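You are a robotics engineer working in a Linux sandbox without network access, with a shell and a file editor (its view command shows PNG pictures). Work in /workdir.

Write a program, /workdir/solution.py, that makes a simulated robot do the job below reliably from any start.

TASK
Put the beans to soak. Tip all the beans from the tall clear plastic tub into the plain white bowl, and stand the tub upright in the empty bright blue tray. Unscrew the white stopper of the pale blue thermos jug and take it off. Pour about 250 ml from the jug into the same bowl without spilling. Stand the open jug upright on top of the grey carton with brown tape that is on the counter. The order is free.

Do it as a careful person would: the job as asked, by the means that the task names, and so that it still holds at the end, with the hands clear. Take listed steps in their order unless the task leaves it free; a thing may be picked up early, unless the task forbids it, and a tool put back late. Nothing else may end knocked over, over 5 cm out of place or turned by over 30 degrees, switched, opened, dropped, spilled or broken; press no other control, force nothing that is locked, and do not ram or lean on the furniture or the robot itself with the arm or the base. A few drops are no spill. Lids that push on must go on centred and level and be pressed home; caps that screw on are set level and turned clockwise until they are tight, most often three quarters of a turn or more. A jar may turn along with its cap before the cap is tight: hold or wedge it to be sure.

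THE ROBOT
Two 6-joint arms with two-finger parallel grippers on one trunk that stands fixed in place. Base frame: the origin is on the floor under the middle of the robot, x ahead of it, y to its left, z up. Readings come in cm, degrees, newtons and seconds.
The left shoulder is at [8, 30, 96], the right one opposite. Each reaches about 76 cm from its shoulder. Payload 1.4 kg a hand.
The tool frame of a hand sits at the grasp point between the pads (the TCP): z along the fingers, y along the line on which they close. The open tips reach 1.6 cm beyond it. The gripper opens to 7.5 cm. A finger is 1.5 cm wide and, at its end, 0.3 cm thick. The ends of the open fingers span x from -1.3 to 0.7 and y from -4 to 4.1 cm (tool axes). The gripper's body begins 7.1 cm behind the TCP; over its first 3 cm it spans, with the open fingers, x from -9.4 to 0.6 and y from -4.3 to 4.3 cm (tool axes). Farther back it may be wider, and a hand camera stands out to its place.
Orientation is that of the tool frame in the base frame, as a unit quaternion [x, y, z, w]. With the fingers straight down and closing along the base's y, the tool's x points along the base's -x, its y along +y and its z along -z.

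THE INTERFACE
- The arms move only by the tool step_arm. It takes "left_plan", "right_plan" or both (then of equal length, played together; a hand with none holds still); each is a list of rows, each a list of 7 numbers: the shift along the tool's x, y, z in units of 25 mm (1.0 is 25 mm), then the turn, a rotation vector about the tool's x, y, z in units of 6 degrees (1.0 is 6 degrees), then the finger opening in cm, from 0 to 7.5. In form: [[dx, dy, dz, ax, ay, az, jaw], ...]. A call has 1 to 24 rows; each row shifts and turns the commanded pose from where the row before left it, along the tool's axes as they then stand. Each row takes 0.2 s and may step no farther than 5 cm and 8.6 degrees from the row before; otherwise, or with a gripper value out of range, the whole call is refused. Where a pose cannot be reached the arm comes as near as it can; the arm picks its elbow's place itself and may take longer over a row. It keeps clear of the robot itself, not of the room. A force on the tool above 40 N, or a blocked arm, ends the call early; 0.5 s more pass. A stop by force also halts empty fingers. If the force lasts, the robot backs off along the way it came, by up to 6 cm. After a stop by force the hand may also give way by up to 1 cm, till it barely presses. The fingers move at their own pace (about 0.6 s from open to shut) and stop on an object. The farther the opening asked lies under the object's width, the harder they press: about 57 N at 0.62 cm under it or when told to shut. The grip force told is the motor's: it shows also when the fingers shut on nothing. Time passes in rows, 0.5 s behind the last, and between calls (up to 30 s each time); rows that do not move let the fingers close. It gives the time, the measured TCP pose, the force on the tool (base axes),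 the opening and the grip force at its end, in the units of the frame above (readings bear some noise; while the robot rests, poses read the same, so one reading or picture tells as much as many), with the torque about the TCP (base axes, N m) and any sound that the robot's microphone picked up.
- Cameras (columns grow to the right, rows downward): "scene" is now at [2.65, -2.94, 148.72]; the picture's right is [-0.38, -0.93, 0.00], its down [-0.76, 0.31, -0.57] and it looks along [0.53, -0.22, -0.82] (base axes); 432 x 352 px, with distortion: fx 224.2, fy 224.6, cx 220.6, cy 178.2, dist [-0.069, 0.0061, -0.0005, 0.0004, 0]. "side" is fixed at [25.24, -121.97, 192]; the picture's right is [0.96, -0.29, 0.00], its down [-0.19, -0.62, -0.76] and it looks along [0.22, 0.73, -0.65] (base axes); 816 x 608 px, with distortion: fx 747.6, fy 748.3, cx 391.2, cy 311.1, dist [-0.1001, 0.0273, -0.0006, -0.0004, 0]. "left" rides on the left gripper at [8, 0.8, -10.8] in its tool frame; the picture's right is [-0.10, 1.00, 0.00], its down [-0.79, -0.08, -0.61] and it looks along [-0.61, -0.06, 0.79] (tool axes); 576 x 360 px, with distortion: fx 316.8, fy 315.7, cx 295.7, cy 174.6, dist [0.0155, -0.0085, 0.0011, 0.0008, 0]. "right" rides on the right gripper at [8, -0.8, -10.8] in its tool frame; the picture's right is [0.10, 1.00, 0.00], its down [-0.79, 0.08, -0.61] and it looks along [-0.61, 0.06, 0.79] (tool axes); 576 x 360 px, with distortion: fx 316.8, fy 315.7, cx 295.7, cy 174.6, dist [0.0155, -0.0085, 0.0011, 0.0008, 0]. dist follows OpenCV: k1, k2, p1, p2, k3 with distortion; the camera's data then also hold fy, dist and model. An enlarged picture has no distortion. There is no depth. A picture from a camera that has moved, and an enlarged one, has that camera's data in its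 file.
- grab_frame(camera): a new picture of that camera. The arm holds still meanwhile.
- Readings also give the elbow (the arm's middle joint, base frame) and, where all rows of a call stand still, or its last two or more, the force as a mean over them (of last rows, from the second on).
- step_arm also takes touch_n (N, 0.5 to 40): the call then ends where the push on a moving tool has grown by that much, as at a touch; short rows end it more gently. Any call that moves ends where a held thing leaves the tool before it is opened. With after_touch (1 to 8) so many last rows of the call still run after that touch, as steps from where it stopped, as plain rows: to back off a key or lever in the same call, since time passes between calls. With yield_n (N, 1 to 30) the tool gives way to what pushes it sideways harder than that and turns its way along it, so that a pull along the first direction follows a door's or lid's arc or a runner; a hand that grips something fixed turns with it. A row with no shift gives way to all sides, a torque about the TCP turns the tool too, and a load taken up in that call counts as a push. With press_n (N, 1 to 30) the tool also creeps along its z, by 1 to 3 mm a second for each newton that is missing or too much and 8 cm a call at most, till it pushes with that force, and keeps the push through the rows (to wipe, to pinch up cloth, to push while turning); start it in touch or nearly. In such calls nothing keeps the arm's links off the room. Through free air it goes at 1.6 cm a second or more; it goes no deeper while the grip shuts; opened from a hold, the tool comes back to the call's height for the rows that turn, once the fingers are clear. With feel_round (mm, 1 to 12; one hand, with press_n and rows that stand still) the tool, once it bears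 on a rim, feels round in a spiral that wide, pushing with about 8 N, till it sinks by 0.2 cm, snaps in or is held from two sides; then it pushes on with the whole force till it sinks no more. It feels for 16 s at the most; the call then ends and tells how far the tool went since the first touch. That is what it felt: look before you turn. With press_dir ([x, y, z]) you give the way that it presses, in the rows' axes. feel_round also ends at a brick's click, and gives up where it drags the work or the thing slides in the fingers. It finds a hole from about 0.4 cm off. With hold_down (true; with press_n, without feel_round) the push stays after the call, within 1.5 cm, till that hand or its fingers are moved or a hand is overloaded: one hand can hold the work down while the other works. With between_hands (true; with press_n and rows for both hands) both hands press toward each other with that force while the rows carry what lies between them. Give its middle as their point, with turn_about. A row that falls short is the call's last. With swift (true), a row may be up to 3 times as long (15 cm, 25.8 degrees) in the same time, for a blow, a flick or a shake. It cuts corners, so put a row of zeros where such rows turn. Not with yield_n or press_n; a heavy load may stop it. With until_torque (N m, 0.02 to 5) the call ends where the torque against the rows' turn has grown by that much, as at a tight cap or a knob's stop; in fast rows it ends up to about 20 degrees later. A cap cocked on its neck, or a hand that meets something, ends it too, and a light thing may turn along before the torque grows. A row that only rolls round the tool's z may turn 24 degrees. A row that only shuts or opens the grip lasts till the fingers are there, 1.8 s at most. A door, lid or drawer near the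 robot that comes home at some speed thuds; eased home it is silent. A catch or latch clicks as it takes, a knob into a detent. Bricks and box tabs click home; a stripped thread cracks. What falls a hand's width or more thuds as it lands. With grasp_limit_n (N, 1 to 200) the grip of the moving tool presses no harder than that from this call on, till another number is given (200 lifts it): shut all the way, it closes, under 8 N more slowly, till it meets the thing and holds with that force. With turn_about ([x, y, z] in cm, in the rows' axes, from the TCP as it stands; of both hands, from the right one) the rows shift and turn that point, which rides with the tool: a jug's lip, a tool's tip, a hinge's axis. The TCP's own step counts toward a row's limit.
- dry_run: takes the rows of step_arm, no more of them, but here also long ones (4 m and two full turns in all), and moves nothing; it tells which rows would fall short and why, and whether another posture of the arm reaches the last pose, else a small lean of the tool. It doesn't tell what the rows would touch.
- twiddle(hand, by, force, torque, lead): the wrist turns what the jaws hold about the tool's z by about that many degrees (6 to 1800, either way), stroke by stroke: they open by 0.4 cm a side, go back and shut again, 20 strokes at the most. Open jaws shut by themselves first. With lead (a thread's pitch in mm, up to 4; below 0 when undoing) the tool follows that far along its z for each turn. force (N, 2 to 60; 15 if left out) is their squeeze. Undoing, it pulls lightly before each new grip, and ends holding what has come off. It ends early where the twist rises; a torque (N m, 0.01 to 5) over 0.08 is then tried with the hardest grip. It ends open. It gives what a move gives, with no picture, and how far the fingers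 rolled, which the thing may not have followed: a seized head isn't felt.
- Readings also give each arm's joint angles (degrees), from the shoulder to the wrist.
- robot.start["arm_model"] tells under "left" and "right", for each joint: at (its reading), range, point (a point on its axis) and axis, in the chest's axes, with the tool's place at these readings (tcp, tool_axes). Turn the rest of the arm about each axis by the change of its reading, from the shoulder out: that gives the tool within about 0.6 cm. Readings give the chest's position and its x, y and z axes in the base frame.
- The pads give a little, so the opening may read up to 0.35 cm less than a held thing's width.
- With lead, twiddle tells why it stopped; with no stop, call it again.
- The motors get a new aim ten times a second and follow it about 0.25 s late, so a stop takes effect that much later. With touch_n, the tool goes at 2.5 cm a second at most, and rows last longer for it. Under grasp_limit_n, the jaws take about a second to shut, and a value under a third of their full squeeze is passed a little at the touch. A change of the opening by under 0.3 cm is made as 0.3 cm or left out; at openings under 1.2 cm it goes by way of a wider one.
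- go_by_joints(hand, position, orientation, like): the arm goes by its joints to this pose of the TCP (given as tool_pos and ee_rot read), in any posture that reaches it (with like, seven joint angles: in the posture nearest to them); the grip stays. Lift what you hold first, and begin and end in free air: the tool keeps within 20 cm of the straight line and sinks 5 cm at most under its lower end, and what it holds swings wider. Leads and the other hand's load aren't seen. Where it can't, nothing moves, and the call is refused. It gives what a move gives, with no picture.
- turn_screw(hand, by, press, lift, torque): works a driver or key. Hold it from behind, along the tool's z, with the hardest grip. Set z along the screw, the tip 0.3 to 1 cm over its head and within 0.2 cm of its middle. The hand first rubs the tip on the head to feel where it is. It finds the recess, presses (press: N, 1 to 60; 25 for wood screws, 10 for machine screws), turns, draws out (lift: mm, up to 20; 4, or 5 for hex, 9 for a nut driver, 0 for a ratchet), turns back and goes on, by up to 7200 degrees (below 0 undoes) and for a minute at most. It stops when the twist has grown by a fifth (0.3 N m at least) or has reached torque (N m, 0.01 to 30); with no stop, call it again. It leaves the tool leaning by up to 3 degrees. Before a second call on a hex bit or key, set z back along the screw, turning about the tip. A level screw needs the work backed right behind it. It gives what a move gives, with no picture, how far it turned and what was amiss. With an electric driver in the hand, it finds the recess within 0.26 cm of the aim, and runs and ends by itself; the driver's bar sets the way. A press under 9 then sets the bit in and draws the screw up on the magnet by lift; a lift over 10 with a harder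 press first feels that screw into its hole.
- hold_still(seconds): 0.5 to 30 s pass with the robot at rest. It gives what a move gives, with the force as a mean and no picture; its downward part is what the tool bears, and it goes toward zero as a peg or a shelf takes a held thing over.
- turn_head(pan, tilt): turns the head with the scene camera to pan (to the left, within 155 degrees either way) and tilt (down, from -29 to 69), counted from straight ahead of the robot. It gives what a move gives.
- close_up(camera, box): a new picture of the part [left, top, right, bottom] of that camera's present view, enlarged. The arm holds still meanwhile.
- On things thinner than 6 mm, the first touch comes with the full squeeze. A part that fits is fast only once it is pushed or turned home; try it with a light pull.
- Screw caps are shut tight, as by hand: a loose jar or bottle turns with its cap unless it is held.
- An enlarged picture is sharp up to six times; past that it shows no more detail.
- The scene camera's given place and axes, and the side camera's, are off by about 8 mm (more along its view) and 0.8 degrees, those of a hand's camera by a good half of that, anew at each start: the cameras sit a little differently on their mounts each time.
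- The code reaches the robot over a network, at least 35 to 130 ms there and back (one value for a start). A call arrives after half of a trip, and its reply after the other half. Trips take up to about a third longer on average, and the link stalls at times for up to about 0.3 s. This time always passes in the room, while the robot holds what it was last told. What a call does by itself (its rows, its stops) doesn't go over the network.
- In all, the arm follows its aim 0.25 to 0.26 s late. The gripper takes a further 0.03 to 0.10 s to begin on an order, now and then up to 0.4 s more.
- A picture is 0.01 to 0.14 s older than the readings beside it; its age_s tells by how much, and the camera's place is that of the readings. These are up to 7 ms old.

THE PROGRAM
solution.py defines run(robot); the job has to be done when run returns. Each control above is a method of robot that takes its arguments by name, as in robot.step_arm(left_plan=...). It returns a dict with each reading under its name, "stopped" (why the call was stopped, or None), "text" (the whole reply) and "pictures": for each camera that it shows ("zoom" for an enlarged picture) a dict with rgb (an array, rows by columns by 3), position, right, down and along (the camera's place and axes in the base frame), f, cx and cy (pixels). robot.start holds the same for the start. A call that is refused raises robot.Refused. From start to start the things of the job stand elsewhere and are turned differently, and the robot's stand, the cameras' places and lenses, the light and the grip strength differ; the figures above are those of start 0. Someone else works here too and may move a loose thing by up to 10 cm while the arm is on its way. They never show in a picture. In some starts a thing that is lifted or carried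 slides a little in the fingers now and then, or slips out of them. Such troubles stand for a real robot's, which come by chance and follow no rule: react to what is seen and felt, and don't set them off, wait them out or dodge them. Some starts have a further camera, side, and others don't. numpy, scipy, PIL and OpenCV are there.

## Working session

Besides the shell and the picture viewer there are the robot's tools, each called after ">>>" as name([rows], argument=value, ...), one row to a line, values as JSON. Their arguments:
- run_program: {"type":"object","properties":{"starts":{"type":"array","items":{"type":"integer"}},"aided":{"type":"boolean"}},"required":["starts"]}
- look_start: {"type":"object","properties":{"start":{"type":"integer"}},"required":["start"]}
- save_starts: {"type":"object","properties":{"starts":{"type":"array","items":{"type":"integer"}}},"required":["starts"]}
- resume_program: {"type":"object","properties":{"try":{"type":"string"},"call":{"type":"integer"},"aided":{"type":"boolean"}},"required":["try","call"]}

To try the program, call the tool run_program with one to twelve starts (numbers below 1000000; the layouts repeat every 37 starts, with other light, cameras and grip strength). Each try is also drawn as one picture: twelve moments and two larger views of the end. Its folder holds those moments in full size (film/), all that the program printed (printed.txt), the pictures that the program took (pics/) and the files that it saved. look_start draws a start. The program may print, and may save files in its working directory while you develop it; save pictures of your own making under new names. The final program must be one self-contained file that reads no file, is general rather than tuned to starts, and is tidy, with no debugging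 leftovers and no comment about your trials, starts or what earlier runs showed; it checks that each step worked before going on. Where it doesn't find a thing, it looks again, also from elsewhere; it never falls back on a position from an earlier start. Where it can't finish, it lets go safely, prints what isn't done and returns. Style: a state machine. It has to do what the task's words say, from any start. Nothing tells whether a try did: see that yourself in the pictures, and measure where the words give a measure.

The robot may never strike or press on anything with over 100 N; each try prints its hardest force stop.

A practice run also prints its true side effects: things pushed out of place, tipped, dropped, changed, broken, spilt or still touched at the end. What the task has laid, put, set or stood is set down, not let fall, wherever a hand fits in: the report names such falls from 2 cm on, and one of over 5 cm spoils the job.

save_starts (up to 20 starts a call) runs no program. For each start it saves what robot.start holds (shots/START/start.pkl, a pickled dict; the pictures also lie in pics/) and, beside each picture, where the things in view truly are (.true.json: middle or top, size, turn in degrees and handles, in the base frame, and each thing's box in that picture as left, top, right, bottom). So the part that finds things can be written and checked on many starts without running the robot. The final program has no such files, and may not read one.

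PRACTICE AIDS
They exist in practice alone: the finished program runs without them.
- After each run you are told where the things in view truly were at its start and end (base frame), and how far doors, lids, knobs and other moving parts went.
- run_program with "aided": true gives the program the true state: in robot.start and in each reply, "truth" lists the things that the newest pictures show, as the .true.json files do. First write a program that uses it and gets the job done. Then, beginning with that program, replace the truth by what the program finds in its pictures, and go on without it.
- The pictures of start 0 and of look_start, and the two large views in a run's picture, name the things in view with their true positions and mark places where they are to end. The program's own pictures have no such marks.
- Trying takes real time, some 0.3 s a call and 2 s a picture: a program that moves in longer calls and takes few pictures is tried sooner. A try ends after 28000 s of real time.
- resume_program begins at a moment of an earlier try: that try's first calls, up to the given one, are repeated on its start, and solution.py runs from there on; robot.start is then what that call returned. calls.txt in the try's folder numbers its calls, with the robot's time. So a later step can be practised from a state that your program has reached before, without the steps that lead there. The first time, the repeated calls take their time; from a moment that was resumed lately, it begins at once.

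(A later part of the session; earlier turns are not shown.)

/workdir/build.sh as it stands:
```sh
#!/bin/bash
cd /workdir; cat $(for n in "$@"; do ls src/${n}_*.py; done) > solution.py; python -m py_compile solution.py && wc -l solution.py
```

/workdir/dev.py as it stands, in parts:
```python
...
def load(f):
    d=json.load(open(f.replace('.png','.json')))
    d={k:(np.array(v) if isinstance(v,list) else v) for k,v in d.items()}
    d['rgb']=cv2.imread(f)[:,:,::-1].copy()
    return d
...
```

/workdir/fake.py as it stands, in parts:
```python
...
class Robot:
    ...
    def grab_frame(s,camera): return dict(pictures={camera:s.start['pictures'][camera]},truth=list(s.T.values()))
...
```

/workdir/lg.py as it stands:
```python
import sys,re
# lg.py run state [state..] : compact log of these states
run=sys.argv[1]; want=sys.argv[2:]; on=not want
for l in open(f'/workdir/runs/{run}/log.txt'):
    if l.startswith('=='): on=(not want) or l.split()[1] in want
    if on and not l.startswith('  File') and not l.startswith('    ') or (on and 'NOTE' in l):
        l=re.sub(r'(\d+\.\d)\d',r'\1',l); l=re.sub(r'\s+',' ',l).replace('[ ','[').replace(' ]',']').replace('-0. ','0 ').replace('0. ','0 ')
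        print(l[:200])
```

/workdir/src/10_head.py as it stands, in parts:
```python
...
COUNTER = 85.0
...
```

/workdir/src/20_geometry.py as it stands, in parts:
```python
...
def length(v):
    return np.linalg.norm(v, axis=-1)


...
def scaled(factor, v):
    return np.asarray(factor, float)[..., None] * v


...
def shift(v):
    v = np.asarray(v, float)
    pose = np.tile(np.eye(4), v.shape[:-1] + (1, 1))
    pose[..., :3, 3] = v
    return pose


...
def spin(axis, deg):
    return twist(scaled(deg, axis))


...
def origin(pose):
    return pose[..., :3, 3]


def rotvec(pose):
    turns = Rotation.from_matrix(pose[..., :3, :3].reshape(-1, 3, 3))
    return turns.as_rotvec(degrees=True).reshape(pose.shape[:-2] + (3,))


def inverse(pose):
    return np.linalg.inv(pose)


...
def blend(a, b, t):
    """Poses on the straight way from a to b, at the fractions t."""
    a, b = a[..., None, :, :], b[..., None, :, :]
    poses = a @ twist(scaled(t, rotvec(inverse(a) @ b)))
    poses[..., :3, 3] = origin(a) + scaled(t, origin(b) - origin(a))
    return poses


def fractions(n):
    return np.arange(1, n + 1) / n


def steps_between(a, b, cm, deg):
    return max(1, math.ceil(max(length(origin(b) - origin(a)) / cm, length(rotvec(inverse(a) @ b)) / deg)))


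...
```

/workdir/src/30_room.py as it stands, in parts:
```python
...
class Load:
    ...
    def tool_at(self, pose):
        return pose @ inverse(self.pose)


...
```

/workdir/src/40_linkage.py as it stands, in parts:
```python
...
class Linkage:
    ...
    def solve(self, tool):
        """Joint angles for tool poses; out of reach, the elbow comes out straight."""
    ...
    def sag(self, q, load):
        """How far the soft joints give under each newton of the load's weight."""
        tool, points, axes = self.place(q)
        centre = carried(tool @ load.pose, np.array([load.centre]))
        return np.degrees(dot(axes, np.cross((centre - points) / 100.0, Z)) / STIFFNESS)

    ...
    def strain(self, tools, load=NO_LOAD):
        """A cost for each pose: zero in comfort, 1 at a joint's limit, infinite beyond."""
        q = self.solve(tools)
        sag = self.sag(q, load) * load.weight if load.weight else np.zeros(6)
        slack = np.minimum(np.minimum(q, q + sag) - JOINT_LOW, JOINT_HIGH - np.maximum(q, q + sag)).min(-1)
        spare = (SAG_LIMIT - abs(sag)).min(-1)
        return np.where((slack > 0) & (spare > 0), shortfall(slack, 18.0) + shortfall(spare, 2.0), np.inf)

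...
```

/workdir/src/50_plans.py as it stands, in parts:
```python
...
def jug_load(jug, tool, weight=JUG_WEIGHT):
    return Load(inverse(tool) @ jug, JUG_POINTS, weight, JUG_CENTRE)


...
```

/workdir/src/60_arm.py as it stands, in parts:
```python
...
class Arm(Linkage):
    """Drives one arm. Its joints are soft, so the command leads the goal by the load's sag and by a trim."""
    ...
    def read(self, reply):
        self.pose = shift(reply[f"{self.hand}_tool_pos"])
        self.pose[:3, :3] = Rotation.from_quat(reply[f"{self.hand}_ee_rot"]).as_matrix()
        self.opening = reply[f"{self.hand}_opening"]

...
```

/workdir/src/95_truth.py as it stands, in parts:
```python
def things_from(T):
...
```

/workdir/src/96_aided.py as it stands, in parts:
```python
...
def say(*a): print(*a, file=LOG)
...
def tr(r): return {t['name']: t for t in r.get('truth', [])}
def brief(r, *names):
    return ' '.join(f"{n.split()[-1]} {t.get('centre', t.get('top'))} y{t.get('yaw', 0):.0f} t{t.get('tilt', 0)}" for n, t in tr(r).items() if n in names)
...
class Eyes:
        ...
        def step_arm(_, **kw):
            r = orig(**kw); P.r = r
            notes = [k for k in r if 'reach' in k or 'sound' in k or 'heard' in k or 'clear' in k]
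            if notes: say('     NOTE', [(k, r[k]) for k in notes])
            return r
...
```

```bash
cd /workdir && for r in 008_start0 009_start0 010_start0; do echo "== $r"; ls runs/$r; cat runs/$r/log.txt 2>/dev/null | cut -c1-250 | tail -22; cat runs/$r/printed.txt | cut -c1-250 | tail -22; done 2>/dev/null | head -110
```

```text
== 008_start0
calls.txt
film
film.png
log.txt
pics
printed.txt
rec.pkl
solution.py
[117.5] l STOP pos [ 55.93  -3.36 116.25] dp [ -0.38   3.03 -12.45] dR [19.2 14.2  2.5] F [ 1.3 -2.  -7.4] T [ 0.55 -0.64  0.12] op 1.64 g 57.4 q [ 42.5  23.8  79.9 -13.8 116.2 -26.7] stop stopped in row 15 (left hand): the arm was blocked; the comma
[117.5] l pos [ 55.9  -3.4 116.2] err [-0.99  3.28  7.27] [-12.1 -10.2   1.6] F [ 1.3 -2.  -7.4] T [ 0.55 -0.64  0.12] op 1.64 q [ 42.5  23.8  79.9 -13.8 116.2 -26.7]  stopped in row 15 (left hand): the arm was blocked; the commanded pose is now the 
[119.5] l STOP pos [ 58.04  -8.71 111.05] dp [  0.18   0.96 -12.03] dR [20.2 14.   0.8] F [ 2.3 -2.6 -9.3] T [ 0.52 -1.01  0.07] op 1.62 g 57.4 q [ 44.9  39.8  57.7   3.6 116.5 -28.1] stop stopped in row 4 (left hand): the arm was blocked; the comman
[119.5] l pos [ 58.   -8.7 111. ] err [ 1.12 -2.07  2.07] [-3.2 -2.5 -0.4] F [ 2.3 -2.6 -9.3] T [ 0.52 -1.01  0.07] op 1.62 q [ 44.9  39.8  57.7   3.6 116.5 -28.1]  stopped in row 4 (left hand): the arm was blocked; the commanded pose is now the meas
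    trim [  1.    7.9 -12.   -1.6  -0.7   3. ]
  theta 30 {'centre': [51.1, -14.4, 105.7], 'yaw': 46.0, 'tilt': 31, 'foot_top_z': [89.4, 122.0], 'handles': [[56.4, -8.9, 109.1]]}
[122.7] l STOP pos [ 55.94 -13.19 109.86] dp [  0.3    0.04 -11.53] dR [17.9 11.7  0.3] F [ 1.7 -3.8 -9.8] T [ 0.33 -0.97  0.09] op 1.62 g 57.3 q [ 52.   51.8  41.   10.4 128.7 -44.8] stop stopped in row 9 (left hand): the arm was blocked; the comman
[122.7] l pos [ 55.9 -13.2 109.9] err [ 0.32 -1.71 -0.05] [-3.5 -2.3  0.2] F [ 1.7 -3.8 -9.8] T [ 0.33 -0.97  0.09] op 1.62 q [ 52.   51.8  41.   10.4 128.7 -44.8]  stopped in row 9 (left hand): the arm was blocked; the commanded pose is now the meas
[124.6] l STOP pos [ 55.01 -12.29 107.54] dp [ -0.59  -0.03 -13.86] dR [18.3 13.8 -1. ] F [ 1.  -2.9 -9.5] T [ 0.27 -0.97  0.14] op 1.64 g 57.0 q [ 51.9  47.9  49.5  10.9 127.1 -43.7] stop stopped in row 4 (left hand): the arm was blocked; the comman
[124.6] l pos [ 55.  -12.3 107.5] err [-0.61 -0.81 -2.37] [-0.6  1.5 -0.9] F [ 1.  -2.9 -9.5] T [ 0.27 -0.97  0.14] op 1.64 q [ 51.9  47.9  49.5  10.9 127.1 -43.7]  stopped in row 4 (left hand): the arm was blocked; the commanded pose is now the meas
    trim [ 0.3  5.3 -9.2  0.7 -1.4  2.5]
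  theta 50 {'centre': [48.5, -16.7, 101.6], 'yaw': 40.0, 'tilt': 51, 'foot_top_z': [85.1, 118.1], 'handles': [[53.2, -12.6, 107.1]]}
[127.3] l STOP pos [ 54.87 -10.99 111.04] dp [ -0.16   1.36 -10.2 ] dR [14.5 10.6  1.3] F [  0.7  -1.3 -10.6] T [ 0.18 -0.87  0.12] op 1.62 g 56.7 q [ 52.6  47.3  47.1  10.7 132.7 -53.7] stop stopped in row 7 (left hand): the arm was blocked; the com
[127.3] l pos [ 54.9 -11.  111. ] err [-0.54  1.27  0.24] [-2.3 -1.2  1.5] F [  0.7  -1.3 -10.6] T [ 0.18 -0.87  0.12] op 1.62 q [ 52.6  47.3  47.1  10.7 132.7 -53.7]  stopped in row 7 (left hand): the arm was blocked; the commanded pose is now the m
[129.3] l STOP pos [ 55.22 -13.05 108.77] dp [  0.15  -0.25 -12.01] dR [14.4 12.1 -0.5] F [ 1.9 -3.3 -9.5] T [ 0.12 -0.91  0.13] op 1.62 g 57.6 q [ 53.1  53.4  38.8  16.  130.4 -53.1] stop stopped in row 4 (left hand): the arm was blocked; the comman
[129.3] l pos [ 55.2 -13.  108.8] err [-0.19 -0.79 -2.03] [-0.9  1.4 -1.1] F [ 1.9 -3.3 -9.5] T [ 0.12 -0.91  0.13] op 1.62 q [ 53.1  53.4  38.8  16.  130.4 -53.1]  stopped in row 4 (left hand): the arm was blocked; the commanded pose is now the meas
    trim [  0.5   9.7 -17.7   6.1  -2.2   1.7]
  theta 60 {'centre': [49.3, -16.6, 101.4], 'yaw': 36.0, 'tilt': 60, 'foot_top_z': [85.6, 117.2], 'handles': [[53.5, -13.3, 107.8]]}
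[131.1] l pos [ 54.3 -12.6 117.1] err [-0.88  0.34  5.81] [-10.7  -8.   -0.5] F [  8.5 -11.6  -6.8] T [ 0.21 -0.29 -0.03] op 1.62 q [ 54.3  49.3  38.6   5.1 134.  -61. ]  
[132.3] l pos [ 54.3 -12.3 114.2] err [-0.93  0.65  2.94] [-5.7 -4.1 -0.3] F [ 4.4 -6.9 -7.3] T [ 0.19 -0.39  0.08] op 1.62 q [ 54.1  49.1  41.4   9.2 134.  -60.6]  
    trim [  0.1  16.6 -27.4  18.4  -2.2   1.9]
  theta 66 {'centre': [49.4, -16.0, 107.3], 'yaw': 47.0, 'tilt': 62, 'foot_top_z': [92.0, 122.5], 'handles': [[52.4, -12.5, 114.3]]}
Traceback (most recent call last):
  File "solution.py", line 254, in run
    L.path([lip(t,yaw,bowl-heading(yaw)*np.interp(t,[0,50],[16,3]),np.interp(t,[0,30,50,70,90],[116,113,107,102,99.5])) for t in np.linspace(prev,th,2+int((th-prev)/3))[1:]])
    ~~~~~~^^^^^^^^^^^^^^^^^^^^^^^^^^^^^^^^^^^^^^^^^^^^^^^^^^^^^^^^^^^^^^^^^^^^^^^^^^^^^^^^^^^^^^^^^^^^^^^^^^^^^^^^^^^^^^^^^^^^^^^^^^^^^^^^^^^^^^^^^^^^^^^^^^^^^^^^^^^^^^^^^^^^
  File "solution.py", line 123, in path
    poses += line(last, self.command(g), 4.5, 8.0); last = poses[-1]
                        ~~~~~~~~~~~~^^^
  File "solution.py", line 115, in command
    q = solve_arm(self.hand, *goal)[0]
        ~~~~~~~~~~~~~~~~~~~~~~~~~~~^^^
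TypeError: 'NoneType' object is not subscriptable
== 009_start0
calls.txt
film
film.png
log.txt
printed.txt
rec.pkl
solution.py
[107.5] l pos [ 45.7   9.5 103.4] err [-0.21  0.09  1.43] [-0.8 -1.3  0.5] F [ -8.    6.5 -13.7] T [1.11 0.29 0.07] op 1.64 q [ 44.4   4.  122.6 -20.  144.5   9. ]  
    lag 10.8 29.9
[108.6] l pos [ 47.4   7.4 103.2] err [-0.53  0.19  1.14] [ 0.  -0.8  0.6] F [ -6.2   5.  -12.3] T [1.22 0.32 0.06] op 1.64 q [ 43.5   7.2 119.7 -22.  138.3   5.8]  
    lag 12.2 31.1
[110.1] l STOP pos [47.77  7.07 99.12] dp [ -3.     2.7  -17.36] dR [34.  27.7 -1.2] F [-1.8  1.3 -4.1] T [0.5  0.05 0.04] op 1.62 g 57.1 q [ 42.   11.2 117.6 -14.7 131.3   0.8] stop stopped in row 2 (left hand): the arm was blocked; the commanded po
[110.1] l pos [47.8  7.1 99.1] err [-2.11  2.01 -3.08] [ 9.9  7.3 -0.1] F [-1.8  1.3 -4.1] T [0.5  0.05 0.04] op 1.62 q [ 42.   11.2 117.6 -14.7 131.3   0.8]  stopped in row 2 (left hand): the arm was blocked; the commanded pose is now the measured o
    lag 0.0 0.0
== 010_start0
calls.txt
film
film.png
log.txt
pics
printed.txt
rec.pkl
solution.py
[30.8] l f 20 pos [46.22 35.57 84.72] dp [9.01 1.19 7.97] dR [  2.7 -23.   -0.1] F [-5.4 -2.1 22. ] T [-0.04  0.28  0.  ] op 0.0 g 38.8 q [ -9.3  12.3 138.9 -22.2  86.1  -1.9] stop None [('stops so far', 1)]
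    lag 12.1 23.1 [ 0.1  6.   3.  14.1  0.9 -0.5]
[31.7] l f 21 pos [46.21 35.58 84.7 ] dp [9.62 1.3  8.29] dR [  3.  -24.3  -0.1] F [-7.1 -2.2 22.4] T [-0.01  0.08  0.23] op 0.0 g 38.5 q [ -9.3  12.3 138.9 -22.1  86.1  -1.9] stop None [('stops so far', 1)]
    lag 12.8 24.5 [ 0.1  6.3  3.3 14.9  0.9 -0.5]
[32.5] l f 22 pos [46.2  35.56 84.67] dp [10.23  1.37  8.58] dR [  2.8 -25.7  -0.1] F [-9.7 -1.9 23.5] T [ 0.04 -0.47  0.07] op 0.0 g 38.1 q [ -9.4  12.3 138.8 -22.   85.7  -1.8] stop None [('stops so far', 1)]
    lag 13.4 25.8 [ 0.2  6.6  3.6 15.6  1.3 -0.6]
[33.3] l f 23 pos [46.04 35.39 84.52] dp [10.7   1.3   8.74] dR [  2.8 -26.6  -0.3] F [-6.5 -1.2 24. ] T [-0.08 -0.09 -0.11] op 0.0 g 38.3 q [ -9.2  12.3 139.1 -22.   85.8  -1.8] stop None [('stops so far', 1)]
    lag 13.9 26.8 [-0.   6.9  3.6 16.4  1.2 -0.6]
[34.1] l f 24 pos [46.1  35.51 84.61] dp [11.39  1.51  9.13] dR [  3.1 -27.9  -0.4] F [-9.9 -2.1 25.5] T [ 0.04 -0.54  0.08] op 0.0 g 38.5 q [ -9.4  12.3 138.8 -21.7  85.6  -2. ] stop None [('stops so far', 1)]
    lag 14.7 28.1 [ 0.2  7.1  4.1 16.9  1.5 -0.4]
[34.9] l f 25 pos [45.94 35.49 84.46] dp [11.87  1.59  9.26] dR [  3.3 -29.   -0.3] F [-7.8 -2.7 26.3] T [ 0.03 -0.42  0.06] op 0.0 g 38.7 q [ -9.4  12.3 139.1 -21.8  85.6  -1.9] stop None [('stops so far', 1)]
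    lag 15.1 29.2 [ 0.2  7.4  4.1 17.8  1.5 -0.5]
[36.2] l STOP pos [47.24 35.62 85.98] dp [13.8   1.82 11.04] dR [  4.2 -34.7  -0.7] F [-1.8 -1.2  1.2] T [ 0.03  0.09 -0.03] op 0.0 g 38.2 q [ -9.3  11.6 139.  -25.4  85.5  -2.2] stop stopped in row 1 (left hand): the arm was blocked (hand on somethi
[36.2] l f 26 pos [47.24 35.62 85.98] dp [0. 0. 0.] dR [0. 0. 0.] F [-1.8 -1.2  1.2] T [ 0.03  0.09 -0.03] op 0.0 g 38.2 q [ -9.3  11.6 139.  -25.4  85.5  -2.2] stop stopped in row 1 (left hand): the arm was blocked (hand on something outside); the c
    lag 0.0 0.0 [-0.   0.1 -0.1  0.2 -0.1 -0. ]
[37.3] l to pos [46.02 35.35 88.99] dp [-1.22 -0.27 -1.99] dR [-0.7  4.8  0.1] F [-0.8 -0.3 -4. ] T [ 0.02 -0.12 -0.05] op 0.0 g 39.2 q [ -9.2   4.8 133.9  -8.5  85.7  -2.1] stop None [('stops so far', 2)]
[38.1] l joints pos [47.58 35.87 90.93] dp [-0.42 -0.13 -0.87] dR [-0.3  1.3 -0.1] F [-0.4  0.7 -1.7] T [-0.05  0.06 -0.02] op 0.0 g 38.9 q [ -9.2   4.4 132.  -10.   86.5  -2.3] stop None [('stops so far', 2)]
[39.1] l pos [48.1 36.  87.3] err [ 0.12 -0.02  0.5 ] [-0.1 -0.3 -0. ] F [0.1 0.4 1.8] T [-0.04  0.1  -0.01] op 0.0 q [ -9.3  10.9 136.3 -22.4  86.4  -2.4]  
[41.2] l STOP pos [46.18 35.6  85.49] dp [-1.82 -0.4  -1.31] dR [-1.1  3.  -0.7] F [-0.7  1.6  2.2] T [ 0.05  0.07 -0.09] op 0.0 g 0.0 q [ -9.5  10.7 139.2 -21.8  85.6  -2.5] stop stopped in row 8 (left hand): the force on the tool passed its limit a
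[41.2] l down-hold-up pos [46.18 35.6  85.49] dp [0. 0. 0.] dR [0. 0. 0.] F [-0.7  1.6  2.2] T [ 0.05  0.07 -0.09] op 0.0 g 0.0 q [ -9.5  10.7 139.2 -21.8  85.6  -2.5] stop stopped in row 8 (left hand): the force on the tool passed its limit at 44 N 
6 21.54641508239822
[42.2] l to pos [45.3  35.48 88.95] dp [-0.88 -0.12 -1.54] dR [-0.7  3.8  0.2] F [-0.3 -0.2 -2.5] T [ 0.02 -0.07 -0.09] op 0.0 g 0.1 q [ -9.5   4.1 133.6  -5.6  85.6  -2.4] stop None [('stops so far', '3, the hardest at 44 N')]
```

```bash
cd /workdir && cut -c1-200 runs/012_start2/log.txt
```

```text
cam0 [ 11.1   2.9 -11.3]
  ok  f34.0 lag [ 0.4  6.7  5.  12.8 -0.   1.7] d14.5 r25 F[0.0, 1.3, 26.0] T[-0.31, 3.7, -0.41]
  bad f35.2 lag [ 0.6  7.9  5.1 15.9  0.1  2. ] d16.8 r29 F[-3.5, 0.0, 3.9] T[-0.04, 0.47, 0.03] stopped in row 1 (left hand): the arm was blocked (hand on something o
tip swing [0.7 0.3 1.6]
  never f36.4 lag [ -0.1   8.9   7.   16.2 -12.    0.3] d16.6 r34 F[-1.0, 0.5, 32.2] T[0.02, -0.28, -0.12]
cam roll [ 11.1  -2.9 -11.3]
  never f36.6 lag [-0.3  6.1  4.2 12.5 -2.8 12.5] d13.8 r26 F[2.4, -0.5, 24.2] T[1.22, 3.26, -0.15]
{'yield_n': 30} f45.7 lag [-1.2  8.2  5.6 15.1 -6.8 20.5] d17.9 r35 F[-5.3, -1.9, 6.5] T[0.37, 0.73, 0.11] stopped in row 5 (left hand): the arm was blocked (hand on something o
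{'swift': True} f45.7 lag [-0.8  8.6  4.9 15.2 -4.9 15.9] d17.3 r33 F[-1.6, -3.7, 35.4] T[1.65, 4.94, 0.55] 
   again f46.5 lag [-0.9  8.7  5.  15.6 -5.1 16.5] d17.7 r33 F[0.6, -6.2, 34.9] T[1.69, 4.99, 0.86] 
{'touch_n': 40} f45.7 lag [-0.7  8.8  4.5 17.8 -6.1 19.2] d18.5 r36 F[-3.5, 0.9, 4.9] T[0.28, 0.63, -0.04] stopped in row 5 (left hand): the arm was blocked (hand on something o
{'until_torque': 5} f45.7 lag [-0.9  8.3  4.9 15.3 -5.1 16.3] d17.2 r33 F[0.2, -3.9, 34.7] T[1.82, 4.88, 0.61] 
   again f46.5 lag [-0.9  8.5  5.3 14.8 -5.3 16.7] d17.5 r33 F[0.4, -3.4, 34.6] T[1.76, 4.72, 0.4] 
{'press_n': 1, 'press_dir': [0, 0, 1]} f45.7 lag [-0.4  9.7  3.3 18.9 -3.6 18.7] d18.6 r37 F[-4.8, -0.6, 3.9] T[0.26, 0.56, 0.03] stopped in row 5 (left hand): the arm was blocked (hand on something o
```

```bash
cd /workdir && cat > src/97_exp.py <<'EOF'
def run(robot):
    A = Arm(robot, 'right'); A.jaw = 0.0
    r = robot.grab_frame(camera='side'); jug = things_from(tr(r))['jug']
    base = A.pose; A.load = jug_load(jug.pose, base, 0.0); S = dict(n=0, q=None)
    def step(goals, W, tag='', quiet=False, **opt):
        goals = np.asarray(goals); q = A.solve(goals); q = q + scaled(W * np.ones(len(goals)), A.sag(q, A.load)); rows = []; before = A.pose
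        for target in A.place(q)[0]:
            for pose in blend(A.command, target, fractions(steps_between(A.command, target, 4.8, 8.4))):
                s = inverse(A.command) @ pose; rows.append([float(v) for v in (*origin(s) / 2.5, *rotvec(s) / 6.0, 0.0)]); A.command = pose
        r = robot.step_arm(right_plan=rows, **opt); A.read(r)
        ref = before if r['stopped'] else A.pose
        if not quiet or r['stopped']: say(f"[{r['t']:.1f}] {tag} W{np.max(W):.1f} q{np.round(A.solve(ref)).astype(int)} ez {(origin(ref) - origin(goals[-1]))[2]:.1f} lag {np.round(A.solve(A.command) - A.solve(ref), 1)} d{length(origin(A.command) - origin(ref)):.1f} r{length(rotvec(inverse(A.command) @ ref)):.0f} F{r['right_wrist_force'][2]}", 'BLOCK' if r['stopped'] else '')
        if r['stopped']:
            S['n'] += 1
            if S['n'] == 1: say(r['text'])
            g = robot.go_by_joints(hand='right', position=origin(A.pose).tolist(), orientation=Rotation.from_matrix(A.pose[:3, :3]).as_quat().tolist()); A.command = A.pose; A.read(g)
        return r['stopped']
    def at(x, y, yaw, z): return A.load.tool_at(shift((x, y, COUNTER + z)) @ spin(Z, yaw))
    here = (jug.at[0], jug.at[1], jug.yaw)
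    for place in (here, (43, 8, jug.yaw), (44, 15, jug.yaw), (44, 15, jug.yaw - 25), (44, -10, jug.yaw + 10)):
        for name, opt in (('plain', {}), ('swift', dict(swift=True)), ('torque', dict(until_torque=5))):
            up = at(*place, 3.0)
            if not np.isfinite(A.strain(up)): say('out of reach', place); break
            lifted = shift(3 * Z) @ A.pose
            path = np.concatenate([blend(A.pose, lifted, fractions(8)), blend(lifted, up, fractions(12))])
            if step(path, 14.5 * np.minimum(np.arange(1, 21) / 8, 1), name + ' go', **opt): continue
            seq = [('hold', 3.0)] * 2 + [('up', 3.3), ('up', 3.6), ('up', 3.9), ('up', 4.2), ('down', 3.6), ('down', 3.0), ('bigup', 5.0), ('bigdown', 3.0)]
            for k, (tag, z) in enumerate(seq):
                if step([at(*place, z)] * 2, 14.5, name + ' ' + tag, quiet=k not in (5, 9), **opt): break
            else:
                step(blend(up, at(*place, 0.0), fractions(10)), 14.5 * (1 - fractions(10)), quiet=True, **opt)
EOF
./build.sh 10 20 30 40 50 60 80 95 96 97
```

```text
1016 solution.py
```

>>> resume_program(try="011_start0", call=126, aided=true)

```text
start 0: the program ran to its end; ended at 317 s after 89 calls; force stops 0; side effects: thermos is still touched; picture: runs/014_start0/film.png
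truly, at the start (base frame, cm): bean tub middle [39.2, -58.2, 90.5], turned 23.0 degrees; noodle bowl middle [48.4, -33.1, 89.2], turned -16.0 degrees; blue tray top [86.9, -23.8, 85.3], turned 86.0 degrees; thermos jug middle [45.4, 3.0, 97.1], turned 108.0 degrees; spare straw carton middle [67.1, 8.0, 89.5], turned -101.0 degrees; bag drawer middle [50.7, 54.0, 70.5], slid to 0.0 (shut 0.0, open 33.0); sponge middle [62.0, 53.0, 86.6]; tool drawer middle [50.6, -53.8, 70.4], slid to 0.0 (shut 0.0, open 33.0); stock drawer middle [50.6, 2.7, 70.4], slid to 0.0 (shut 0.0, open 33.0); thermos stopper middle [46.3, 0.2, 109.3], turned 108.0 degrees; kettle switch middle [61.6, -60.2, 88.8], turned to 0.0 degrees (shut 0.0, open 14.0)
truly, at the end (base frame, cm): bean tub middle [39.2, -58.2, 90.5], turned 23.0 degrees; noodle bowl middle [49.9, -37.0, 89.2], turned -26.0 degrees; blue tray top [86.9, -23.8, 85.3], turned 86.0 degrees; thermos jug middle [46.4, -12.0, 97.1], turned -23.0 degrees; spare straw carton middle [67.1, 8.0, 89.5], turned -101.0 degrees; thermos stopper middle [43.7, -10.8, 109.3], turned -23.0 degrees; stock drawer middle [50.6, 2.7, 70.4], slid to 0.0 (shut 0.0, open 33.0); blue tray middle [86.9, -23.8, 88.7], turned 86.0 degrees; wiping cloth middle [38.1, 81.6, 86.5], its own corners [[35.0, 78.1, 85.3], [29.4, 86.3, 86.4], [40.9, 93.8, 86.6], [39.4, 74.0, 87.4]], 48% lying open; large preserved egg middle [48.8, 70.4, 92.5], turned -95.0 degrees; large preserved egg middle [49.3, 75.8, 92.5], turned 85.0 degrees; large preserved egg middle [49.7, 81.2, 92.5], turned -96.0 degrees; small preserved egg middle [48.5, 76.8, 87.2], turned 89.0 degrees
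truly, parts that move: bag drawer slides from 0 (shut) to 330 (open) mm: 0 at the start, 0 to 0 on the way, 0 at the end; tool drawer slides from 0 (shut) to 330 (open) mm: 0 at the start, 0 to 0 on the way, 0 at the end; stock drawer slides from 0 (shut) to 330 (open) mm: 0 at the start, 0 to 0 on the way, 0 at the end; kettle switch turns from 0 (shut) to 14 (open) degrees: 0 at the start, 0 to 0 on the way, 0 at the end
```

```bash
cd /workdir && cut -c1-420 runs/014_start0/log.txt
```

```text
[166.5] plain go W14.5 q[ 17  14 122 -35  61  -5] ez 0.5 lag [-0.2 -4.5 -3.1 -9.2 -3.3  6.9] d9.7 r15 F-15.7 
[172.6] plain up W14.5 q[ 17  13 121 -33  60  -5] ez 0.0 lag [-0.  -4.9 -3.4 -8.9 -3.1  6.9] d10.2 r15 F-14.5 
[175.1] plain down W14.5 q[ 17  13 121 -33  60  -5] ez 1.3 lag [ -0.   -3.5  -2.  -11.3  -3.1   6.8] d8.8 r15 F-4.3 BLOCK
t: 175.1
left_tool_pos: [14.76, 61.87, 111.23]
left_ee_rot: [-0.505, 0.708, 0.289, 0.401]
left_wrist_force: [-0.8, -0.7, 0.5]
left_wrist_torque: [-0.02, -0.04, 0.0]
left_opening: 7.48
left_finger_force: 0.0
left_joint angles: [-76.5, -25.6, 0.0, 112.0, 34.5, 85.6, -2.9]
left_elbow: [3.82, 20.91, 119.79]
right_tool_pos: [51.67, -8.9, 96.96]
right_ee_rot: [-0.316, 0.732, 0.227, 0.559]
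right_wrist_force: [0.5, 1.0, -4.3]
right_wrist_torque: [-0.2, -0.66, -0.02]
right_opening: 1.55
right_finger_force: 57.1
right_joint angles: [16.8, 14.2, 0.0, 122.2, -28.6, 62.6, -9.6]
right_elbow: [14.09, -27.49, 121.6]
right joints allow a turn about the tool's z of: [120.0, -110.0]
chest position: [0.0, -0.03, 96.01]
chest axes: [[1.0, 0.0, -0.0001], [0.0, 1.0, 0.0], [0.0001, 0.0, 1.0]]
head pan, tilt: [-22.0, 54.9]
stops so far: 1
stopped in row 2 (right hand): the arm was blocked; the commanded pose is now the measured one
[180.6] swift go W14.5 q[ 17  12 121 -34  60  -6] ez 1.9 lag [  0.2  -2.8  -2.4 -10.6  -2.6   7.5] d8.3 r14 F-7.5 
[186.7] swift up W14.5 q[ 17  12 121 -33  60  -6] ez 0.5 lag [ 0.2 -4.1 -3.7 -9.  -2.5  7.5] d9.8 r15 F-13.7 
[190.8] swift bigdown W14.5 q[ 17  12 121 -35  60  -6] ez 2.4 lag [ 0.  -2.8 -2.1 -9.8 -2.6  7.4] d7.8 r13 F-7.0 
[198.0] torque go W14.5 q[ 17  13 122 -35  60  -5] ez 0.9 lag [ 0.3 -3.4 -3.5 -9.8 -2.2  7.2] d9.3 r15 F-15.0 
[204.1] torque up W14.5 q[ 17  13 121 -33  60  -6] ez 0.0 lag [ 0.3 -4.7 -3.8 -8.6 -2.2  7.3] d10.2 r15 F-16.7 
[208.2] torque bigdown W14.5 q[ 17  12 121 -34  59  -5] ez 2.5 lag [ 0.3 -2.7 -2.2 -9.9 -2.1  7.2] d7.7 r13 F-7.7 
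[215.9] plain go W14.5 q[ 16  17 126 -41  59  -6] ez -2.3 lag [ 12.9  -0.6 -16.8  -4.7  11.1  10.8] d18.7 r20 F-4.4 BLOCK
[221.9] swift go W14.5 q[ 29  20 114 -29  72  -6] ez -1.8 lag [  0.7  -4.2  -5.3 -16.7  -2.4  10.8] d15.0 r25 F-2.6 BLOCK
[227.8] torque go W14.5 q[ 29  21 113 -27  74  -7] ez -1.8 lag [  0.7  -4.5  -4.  -18.7  -3.6  11.5] d15.1 r26 F-3.9 BLOCK
[233.8] plain go W14.5 q[ 29  21 113 -26  74  -7] ez -1.9 lag [  7.7   3.8 -17.5 -16.2   3.4  12.8] d19.6 r30 F-4.9 BLOCK
[240.0] swift go W14.5 q[ 36  29 100 -23  80  -5] ez -1.7 lag [  0.5  -4.4  -5.2 -19.7  -3.   11.1] d17.0 r29 F-3.9 BLOCK
[246.0] torque go W14.5 q[ 36  29  99 -23  80  -5] ez -1.8 lag [  0.5  -5.1  -4.3 -19.9  -2.9  11. ] d17.1 r29 F-3.4 BLOCK
[252.0] plain go W14.5 q[ 36  29  99 -22  80  -6] ez -1.5 lag [  9.6 -13.    7.5 -27.7  31.5  17.4] d18.4 r44 F-1.7 BLOCK
[258.0] swift go W14.5 q[ 45  23 111 -28 112   3] ez -1.6 lag [  0.5  -6.5  -4.2 -21.6  -0.7   8.9] d18.3 r37 F-3.3 BLOCK
[263.9] torque go W14.5 q[ 45  21 111 -25 113   2] ez -1.2 lag [  0.4  -4.6  -4.5 -24.5  -0.9  10. ] d18.0 r39 F-4.4 BLOCK
[269.4] plain go W14.5 q[  3  17 114 -25  36 -12] ez 1.4 lag [-0.2 -2.2 -2.8 -4.7 -3.2  6.1] d5.2 r7 F-10.3 
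[275.5] plain up W14.5 q[  3  17 113 -23  36 -13] ez 0.4 lag [-0.2 -3.5 -3.2 -3.9 -3.1  6.2] d6.2 r7 F-14.3 
[279.6] plain bigdown W14.5 q[  3  17 113 -25  36 -13] ez 2.1 lag [-0.  -2.3 -1.6 -5.2 -3.1  6.2] d4.6 r6 F-7.7 
[286.8] swift go W14.5 q[  3  19 114 -25  36 -13] ez -0.5 lag [-0.2 -4.1 -3.2 -4.7 -3.9  6.9] d7.1 r8 F-14.3 
[292.9] swift up W14.5 q[  3  18 113 -23  36 -13] ez -0.9 lag [-0.  -4.8 -3.2 -4.1 -3.7  7. ] d7.5 r8 F-15.6 
[296.9] swift bigdown W14.5 q[  3  18 113 -25  36 -13] ez 1.5 lag [-0.3 -2.8 -1.8 -4.9 -3.8  6.9] d5.1 r7 F-8.8 
[304.2] torque go W14.5 q[  3  19 115 -25  36 -14] ez -0.6 lag [ 0.  -4.1 -3.4 -5.  -3.8  7.6] d7.2 r8 F-16.1 
[310.3] torque up W14.5 q[  3  18 113 -23  36 -13] ez -1.0 lag [-0.1 -4.7 -3.7 -3.9 -3.8  7.1] d7.6 r8 F-16.3 
[314.4] torque bigdown W14.5 q[  3  18 113 -25  36 -13] ez 1.1 lag [-0.  -2.9 -2.3 -4.8 -3.7  7.1] d5.5 r7 F-9.2 
```

```bash
cd /workdir && cat > src/97_exp.py <<'EOF'
def run(robot):
    A = Arm(robot, 'right'); A.jaw = 0.0
    r = robot.grab_frame(camera='side'); jug = things_from(tr(r))['jug']
    base = A.pose; A.load = jug_load(jug.pose, base, 0.0); S = dict(n=0, q=None)
    def rep(r, tag, goal):
        A.read(r); ref = A.pose
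        say(f"[{r['t']:.1f}] {tag} q{np.round(A.solve(ref)).astype(int)} e {np.round(origin(ref) - origin(goal), 1)} lag {np.round(A.solve(A.command) - A.solve(ref), 1)} F{r['right_wrist_force'][2]}", r['stopped'] or '')
        if r['stopped']:
            g = robot.go_by_joints(hand='right', position=origin(A.pose).tolist(), orientation=Rotation.from_matrix(A.pose[:3, :3]).as_quat().tolist()); A.command = A.pose; A.read(g)
        return r['stopped']
    def step(goals, W, tag='', **opt):
        goals = np.asarray(goals); q = A.solve(goals); q = q + scaled(W * np.ones(len(goals)), A.sag(q, A.load)); rows = []
        for target in A.place(q)[0]:
            for pose in blend(A.command, target, fractions(steps_between(A.command, target, 4.8, 8.4))):
                s = inverse(A.command) @ pose; rows.append([float(v) for v in (*origin(s) / 2.5, *rotvec(s) / 6.0, 0.0)]); A.command = pose
        return rep(robot.step_arm(right_plan=rows, **opt), tag, goals[-1])
    def go(goal, W, tag):
        q = A.solve(goal); q = q + W * A.sag(q, A.load); A.command = T = A.place(q)[0]
        try: r = robot.go_by_joints(hand='right', position=origin(T).tolist(), orientation=Rotation.from_matrix(T[:3, :3]).as_quat().tolist())
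        except robot.Refused as e: say(tag, 'refused', e); return True
        if S['n'] == 0: say(r['text'][-300:]); S['n'] = 1
        return rep(r, tag, goal)
    def at(x, y, yaw, z): return A.load.tool_at(shift((x, y, COUNTER + z)) @ spin(Z, yaw))
    x, y, yaw = jug.at[0], jug.at[1], jug.yaw
    step(blend(base, at(x, y, yaw, 3), fractions(10)), 13.5 * fractions(10), 'lift')
    for yy in (1, 3, 5, 8, 11, 15):
        if go(at(x, yy, yaw, 3), 13.5, f'go {yy}'): break
    say(brief(robot.grab_frame(camera='side'), 'thermos jug'))
    rep(robot.hold_still(seconds=1), 'hold_still', A.pose)
    go(at(x, 15, yaw, 3.3), 13.5, 'tiny')
    go(at(x, 15, yaw, 3.3), 13.5, 'same')
    go(at(x, 15, yaw, 13), 13.5, 'up10')
    go(at(x, 15, yaw, 3), 13.5, 'down10')
    say(brief(robot.grab_frame(camera='side'), 'thermos jug'))
    step(blend(at(x, 15, yaw, 3), at(x, 15, yaw, 0), fractions(12)), 13.5 * np.minimum(1, 1.5 * (1 - fractions(12))), 'land')
    say(brief(robot.grab_frame(camera='side'), 'thermos jug'))
EOF
./build.sh 10 20 30 40 50 60 80 95 96 97
```

```text
1021 solution.py
```

>>> resume_program(try="011_start0", call=126, aided=true)

```text
start 0: the program ran to its end; ended at 178 s after 17 calls; force stops 0; side effects: thermos is still touched; picture: runs/015_start0/film.png
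truly, at the start (base frame, cm): bean tub middle [39.2, -58.2, 90.5], turned 23.0 degrees; noodle bowl middle [48.4, -33.1, 89.2], turned -16.0 degrees; blue tray top [86.9, -23.8, 85.3], turned 86.0 degrees; thermos jug middle [45.4, 3.0, 97.1], turned 108.0 degrees; spare straw carton middle [67.1, 8.0, 89.5], turned -101.0 degrees; bag drawer middle [50.7, 54.0, 70.5], slid to 0.0 (shut 0.0, open 33.0); sponge middle [62.0, 53.0, 86.6]; tool drawer middle [50.6, -53.8, 70.4], slid to 0.0 (shut 0.0, open 33.0); stock drawer middle [50.6, 2.7, 70.4], slid to 0.0 (shut 0.0, open 33.0); thermos stopper middle [46.3, 0.2, 109.3], turned 108.0 degrees; kettle switch middle [61.6, -60.2, 88.8], turned to 0.0 degrees (shut 0.0, open 14.0)
truly, at the end (base frame, cm): bean tub middle [39.2, -58.2, 90.5], turned 23.0 degrees; noodle bowl middle [48.4, -33.1, 89.2], turned -16.0 degrees; blue tray top [86.9, -23.8, 85.3], turned 86.0 degrees; thermos jug middle [44.7, 12.7, 97.4], turned -37.0 degrees; spare straw carton middle [67.1, 8.0, 89.5], turned -101.0 degrees; thermos stopper middle [42.4, 14.9, 109.5], turned -37.0 degrees; stock drawer middle [50.6, 2.7, 70.4], slid to 0.0 (shut 0.0, open 33.0); wiping cloth middle [38.1, 81.6, 86.5], its own corners [[35.0, 78.1, 85.3], [29.4, 86.3, 86.4], [40.9, 93.8, 86.6], [39.4, 74.0, 87.4]], 48% lying open; large preserved egg middle [48.8, 70.4, 92.5], turned -95.0 degrees; large preserved egg middle [49.3, 75.8, 92.5], turned 85.0 degrees; large preserved egg middle [49.7, 81.2, 92.5], turned -96.0 degrees; small preserved egg middle [48.5, 76.8, 87.2], turned 89.0 degrees
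truly, parts that move: bag drawer slides from 0 (shut) to 330 (open) mm: 0 at the start, 0 to 0 on the way, 0 at the end; tool drawer slides from 0 (shut) to 330 (open) mm: 0 at the start, 0 to 0 on the way, 0 at the end; stock drawer slides from 0 (shut) to 330 (open) mm: 0 at the start, 0 to 0 on the way, 0 at the end; kettle switch turns from 0 (shut) to 14 (open) degrees: 0 at the start, 0 to 0 on the way, 0 at the end
```

```bash
cd /workdir && cut -c1-320 runs/015_start0/log.txt
```

```text
[164.5] lift q[ 17  14 122 -35  61  -6] e [ 0.3 -0.  -0.3] lag [-0.2 -4.7 -3.1 -8.9 -3.3  6.7] F-12.9 
71, -1.18, -0.02]
right_opening: 1.53
right_finger_force: 56.8
right_joint angles: [20.1, 14.4, 0.0, 121.1, -34.6, 63.1, -5.5]
right_elbow: [13.99, -27.1, 121.61]
chest position: [0.02, -0.03, 96.01]
chest axes: [[1.0, 0.0, -0.0002], [0.0, 1.0, 0.0], [0.0002, 0.0, 1.0]]
head pan, tilt: [-22.0, 54.9]
[165.3] go 1 q[ 20  14 121 -35  63  -5] e [ 0.  -0.1  0.5] lag [-0.  -3.5 -3.6 -9.7 -2.4  7.4] F-14.0 
[166.2] go 3 q[ 23  15 119 -35  65  -5] e [-0.1 -0.1  1.1] lag [  0.1  -2.9  -3.8 -10.1  -1.7   7.5] F-11.9 
[167.0] go 5 q[ 26  17 117 -34  68  -4] e [-0.2 -0.2  1. ] lag [  0.   -3.   -4.1 -10.7  -2.    7.3] F-11.7 
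[167.9] go 8 q[ 29  19 114 -34  72  -3] e [-0.1 -0.1  1.4] lag [  0.1  -3.2  -4.  -11.1  -1.6   7.2] F-11.7 
[168.8] go 11 q[ 33  22 109 -32  75  -3] e [-0.1 -0.1  1.6] lag [  0.1  -3.3  -4.  -12.   -1.4   7.5] F-10.7 
[169.7] go 15 q[ 37  27 103 -31  80  -2] e [-0.1 -0.1  1.7] lag [  0.   -3.7  -4.4 -11.7  -1.2   7.5] F-11.4 
jug [44.4, 13.0, 100.8] y-38 t2
[171.4] hold_still q[ 37  27 103 -31  80  -2] e [-0.  0.  0.] lag [ -0.   -3.6  -4.3 -12.2  -1.3   7.5] F-11.1 
[172.2] tiny q[ 37  27 102 -30  80  -2] e [-0.1 -0.   1.3] lag [ -0.   -3.9  -4.4 -12.2  -1.3   7.6] F-12.0 
[173.0] same q[ 37  27 102 -30  80  -2] e [-0.1 -0.   1.3] lag [ -0.   -3.9  -4.3 -12.2  -1.3   7.6] F-11.6 
[174.0] up10 q[ 38  22  87 -10  80  -2] e [0.1 0.1 0.6] lag [ -0.1  -5.2  -4.  -12.2  -1.6   7.3] F-15.3 
[175.0] down10 q[ 37  27 102 -30  80  -2] e [0. 0. 1.] lag [  0.   -4.5  -3.6 -13.2  -1.4   7.1] F-10.7 
jug [44.7, 13.2, 99.9] y-38 t4
[178.2] land q[ 37  30 105 -36  79  -2] e [-0.1 -0.2  0.8] lag [ 0.2  1.2 -0.3 -0.5  0.6  0.4] F0.5 
jug [44.7, 12.7, 97.4] y-37 t2
```

```bash
cd /workdir && python lg.py 011_start0 turn_jug | head -24; echo; python lg.py 011_start14 turn_jug | head -24
```

```text
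== turn_jug 
[14.8] r n25 at [44.2 -7.4 112.2] err [-0.0 -0.1 0.3] [0.2 -0.3 0.2] lag [0.3 0.1 0.4 -0.5 0.4 0.4] W 0.0 op 6.0 F [-7.8, -2.1, -7.2] 
[15.7] r n1 at [44.2 -7.2 112.3] err [-0.0 0.0 0.3] [0.3 -0.6 0.1] lag [0.3 0.3 0.7 -0.3 0.5 0.4] W 0.0 op 6.0 F [0.4, -0.5, 2.3] 
[16.5] r n1 at [44.2 -7.2 111.9] err [0.0 0.0 -0.0] [0 0 0.1] lag [0.3 0.3 0.7 -0.3 0.5 0.5] W 0.0 op 6.0 F [2.1, -0.6, 3.0] 
 sight knob jug [45.4, 3.0, 97.1] y108 t0 stopper [46.3, 0.2, 109.3] y108 t0 
[18.2] r n5 at [45.1 -3.1 110.5] err [-0.3 -0.1 -0.4] [-0.3 0.9 -0.1] lag [0.3 0.7 -0.3 -0.5 0.5 0.3] W 0.0 op 6.0 F [-5.1, -1.8, -3.3] 
[19.0] r n1 at [45.5 -2.9 110.9] err [0.0 0.0 -0.0] [-0.1 0.1 -0.] lag [0.4 0.4 0.1 -0.8 0.5 0.3] W 0.0 op 6.0 F [2.2, 0.1, 1.1] 
 sight knob jug [45.4, 3.0, 97.1] y108 t0 stopper [46.3, 0.2, 109.3] y108 t0 
[20.5] r n4 at [46.3 0.5 111.3] err [-0.0 0.1 0.4] [0.8 -0.8 0.5] lag [0.3 1.2 -0.8 0.5 1.1 0.3] W 0.0 op 6.0 F [-4.3, -2.7, -2.3] 
[21.4] r n1 at [46.5 0.5 111.3] err [0.1 0.1 0.4] [0.4 -1. -0.3] lag [0.1 1.5 -0.9 1.6 0.7 -0.1] W 0.0 op 6.0 F [-5.0, -3.1, -2.1] 
 sight knob jug [45.4, 3.1, 97.1] y108 t0 stopper [46.3, 0.2, 109.3] y108 t0 
[22.9] r n3 at [46.4 0.6 111.3] err [0.0 0.2 0.4] [0.2 -0.5 0.] lag [0 1.1 0 0.5 0.9 0.1] W 0.0 op 3.5 F [-2.1, -1.5, 0.8] 
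[23.7] r n1 at [46.4 0.7 111.4] err [0.0 0.1 0.0] [-0.2 0.1 -0.] lag [0.2 0.7 0.3 -0.3 0.9 0.3] W 0.0 op 3.5 F [2.0, 0.7, 2.7] 
[25.9] r n8 at [46.6 0.8 111.8] err [0.2 0.2 -1.0] [-0.9 0.8 -0.] lag [0.1 -3. -3.3 -5.5 -1.7 0.5] W 9.0 op 3.5 F [-10.6, -3.4, -18.6] 
[26.9] r n2 at [46.6 0.7 111.8] err [0.2 0.0 -0.9] [-1.2 1. -0.4] lag [0.1 -3.7 -3.1 -7.3 -2.4 0.4] W 10.6 op 3.5 F [-9.9, -4.0, -19.5] 
[28.0] r n2 at [46.6 0.7 112.0] err [0.2 0.0 -0.8] [-1.3 0.8 -0.5] lag [0.1 -4.1 -3.2 -8.5 -3.1 0.4] W 12.2 op 3.5 F [1.9, -0.3, -12.0] 
[29.0] r n2 at [46.7 0.6 112.2] err [0.3 0.0 -0.6] [-1.1 0.6 -0.7] lag [0.2 -4.5 -3.3 -9.2 -3.4 0.2] W 13.4 op 3.5 F [-2.6, -1.4, -14.6] 
[30.0] r n2 at [46.8 0.8 112.4] err [0.4 0.1 -0.4] [-0.7 0.3 -0.8] lag [0.1 -4.9 -3.6 -9.2 -3.7 -0.] W 14.4 op 3.5 F [-8.1, -3.2, -18.8] 
[31.0] r n2 at [46.8 0.8 112.7] err [0.4 0.1 -0.1] [-0.5 -0.2 -0.5] lag [0.1 -5.1 -3.3 -9.7 -3.7 0.2] W 15.0 op 3.5 F [-0.1, 0.0, -13.8] 
[31.9] r n1 at [46.5 0.6 113.4] err [0.0 -0.0 0.5] [0 -0.8 -0.5] lag [0 -5. -2.3 -10 -4.3 0.] W 15.0 op 3.5 F [10.6, 5.3, -4.1] 
[32.7] r n1 at [46.5 0.7 112.7] err [0.0 0.0 -0.1] [0.2 0 -0.] lag [0.1 -4.9 -2.9 -9.2 -4.2 -0.1] W 15.0 op 3.5 F [13.3, 4.7, -2.0] 
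[39.9] r n30 at [42.2 -0.0 113.3] err [-0.4 -0.2 0.3] [1.4 -0.1 0.9] lag [0.2 -2.4 -4.5 -7.6 5.4 0.3] W 15.0 op 3.5 F [0.4, -1.4, -12.2] 
[40.7] r n1 at [42.2 -0.0 113.3] err [-0.3 -0.2 0.3] [1.4 -0.1 0.8] lag [0.2 -2.5 -4.4 -7.7 5.4 0.1] W 15.0 op 3.5 F [-1.9, -5.3, -15.1] 
[41.5] r n1 at [42.5 0.3 112.9] err [-0.0 0.1 0.0] [0.4 0 0.3] lag [0.2 -2.4 -4.5 -7.3 5.8 0.2] W 15.0 op 3.5 F [-3.1, -5.2, -16.2] 

== turn_jug 
[12.4] l n14 at [39.0 17.4 111.8] err [-0.2 0.2 -0.0] [0.5 0.1 0.2] lag [-0.1 0.4 -0.5 -0.4 -0.5 -0.2] W 0.0 op 5.9 F [-3.7, 3.6, -4.7] 
[13.2] l n1 at [39.3 17.1 111.9] err [0.0 -0.0 0.0] [-0.1 0.1 -0.1] lag [-0.1 0.3 -0.3 -0.6 -0.3 -0.2] W 0.0 op 5.9 F [-3.1, 2.1, -2.8] 
 sight knob jug [44.3, 18.2, 97.1] y-135 t0 stopper [46.4, 20.3, 109.3] y-135 t0 
[15.0] l n5 at [43.6 18.8 111.4] err [0.1 -0.1 0.4] [-0.6 -0.4 -0.] lag [-0.1 0.2 0.7 -0.9 -0.2 -0.4] W 0.0 op 5.9 F [-1.1, -0.3, 1.3] 
[15.8] l n1 at [43.6 18.8 110.6] err [0.1 -0.1 -0.3] [0.1 0.2 -0.2] lag [0 -0.1 0.3 -0.3 0 -0.1] W 0.0 op 5.9 F [-1.1, 0.5, -1.6] 
[16.6] l n1 at [43.5 18.9 110.6] err [0.0 -0.0 -0.3] [0.2 0.4 -0.3] lag [0 -0.3 -0.1 0.2 0.2 0.2] W 0.0 op 5.9 F [-0.2, 0.6, -2.1] 
[17.5] l n1 at [43.4 19.0 110.7] err [-0.0 0.0 -0.2] [0.1 0.3 -0.1] lag [0 -0.3 -0.5 0.3 0.3 0.2] W 0.0 op 5.9 F [0.5, -0.5, -1.5] 
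 sight knob jug [44.3, 18.2, 97.1] y-135 t0 stopper [46.4, 20.3, 109.3] y-135 t0 
[19.0] l n4 at [46.2 20.6 111.0] err [-0.4 0.2 0.0] [0 0 0.4] lag [-0.1 0.6 -0.9 -0.2 -0.2 -0.2] W 0.0 op 5.9 F [-5.0, 1.5, -3.5] 
[19.8] l n1 at [46.7 20.4 111.0] err [0.0 -0.0 0.1] [0.2 -0.1 0.1] lag [-0.2 0.5 -0.6 -0.3 -0.5 -0.1] W 0.0 op 5.9 F [-4.8, 1.8, -3.6] 
 sight knob jug [44.3, 18.2, 97.1] y-135 t0 stopper [46.4, 20.3, 109.3] y-135 t0 
[21.4] l n3 at [46.7 20.5 111.] err [0.0 0.0 0.0] [0.1 0 0.2] lag [-0.1 0.4 -0.6 -0.4 -0.3 -0.2] W 0.0 op 3.6 F [-2.8, 0.7, -0.5] 
[22.2] l n1 at [46.7 20.4 111.] err [-0.0 -0.0 0.] [0.1 0 -0.1] lag [-0.2 0.6 -0.9 -0.2 -0.2 -0.1] W 0.0 op 3.6 F [-3.6, 1.7, 0.6] 
[24.4] l n8 at [46.3 20.4 111.4] err [-0.4 -0.0 -1.0] [0.3 2.7 -0.8] lag [0 -2.4 -3.5 -7.7 3.7 -0.2] W 9.0 op 3.6 F [-7.2, 5.4, -19.1] 
[25.5] l n2 at [46.4 20.4 111.7] err [-0.2 -0.0 -0.7] [0.1 2.2 -0.7] lag [0.1 -2.9 -3.8 -8.6 4.3 -0.2] W 10.9 op 3.6 F [-1.2, 1.4, -13.6] 
[26.6] l n2 at [46.6 20.4 112.2] err [-0.0 -0.0 -0.2] [-0.3 1.4 -0.7] lag [0.3 -3.2 -3.4 -9.3 4.8 -0.1] W 12.3 op 3.6 F [2.5, -2.5, -10.1] 
[33.9] l n30 at [44.7 20.3 112.5] err [0.0 0.2 -0.] [0.6 0 0.9] lag [-0.1 -2.4 -4.1 -7.5 -5.1 -0.4] W 12.3 op 3.6 F [-5.0, -1.6, -16.8] 
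[34.7] l n1 at [44.7 20.3 112.5] err [0.0 0.2 0.0] [0.6 0 0.9] lag [0 -2.5 -4. -7.6 -5.1 -0.4] W 12.3 op 3.6 F [-4.7, -1.4, -15.6] 
[36.1] l n4 at [44.9 20.3 111.6] err [0.2 0.2 0.3] [0.6 0.1 0.8] lag [0 -3.2 -2.6 -8.5 -5. -0.3] W 12.3 op 3.6 F [4.2, 0.4, -6.4] 
[38.3] l n8 at [44.8 20.5 111.1] err [0.1 0.4 -0.1] [0.9 0.6 0.5] lag [0.2 -0.1 0.2 -1.7 -1. 0.5] W 12.3 op 3.6 F [3.4, 0.3, 4.3] 
[39.5] l n3 at [44.7 20.2 111.1] err [0.0 0.2 0.9] [-0.1 -0.5 0.6] lag [0.1 0.7 0.8 -1.2 -0.3 -0.6] W 0.0 op 3.6 F [1.5, 2.1, 6.8] 
[40.4] l n1 at [44.8 20.4 111.1] err [0.0 0.1 0.0] [0.1 0.3 0.1] lag [0 0.3 -0.3 -0.9 -0.2 -0.1] W 0.0 op 3.6 F [-6.4, -0.6, -3.9] 
[41.2] l n1 at [44.8 20.4 111.1] err [0.0 0.0 0.0] [0.1 0.1 -0.1] lag [-0.1 0.4 -0.6 -0.6 -0.1 0.1] W 0.0 op 3.6 F [-4.5, -0.5, -3.4] 
```

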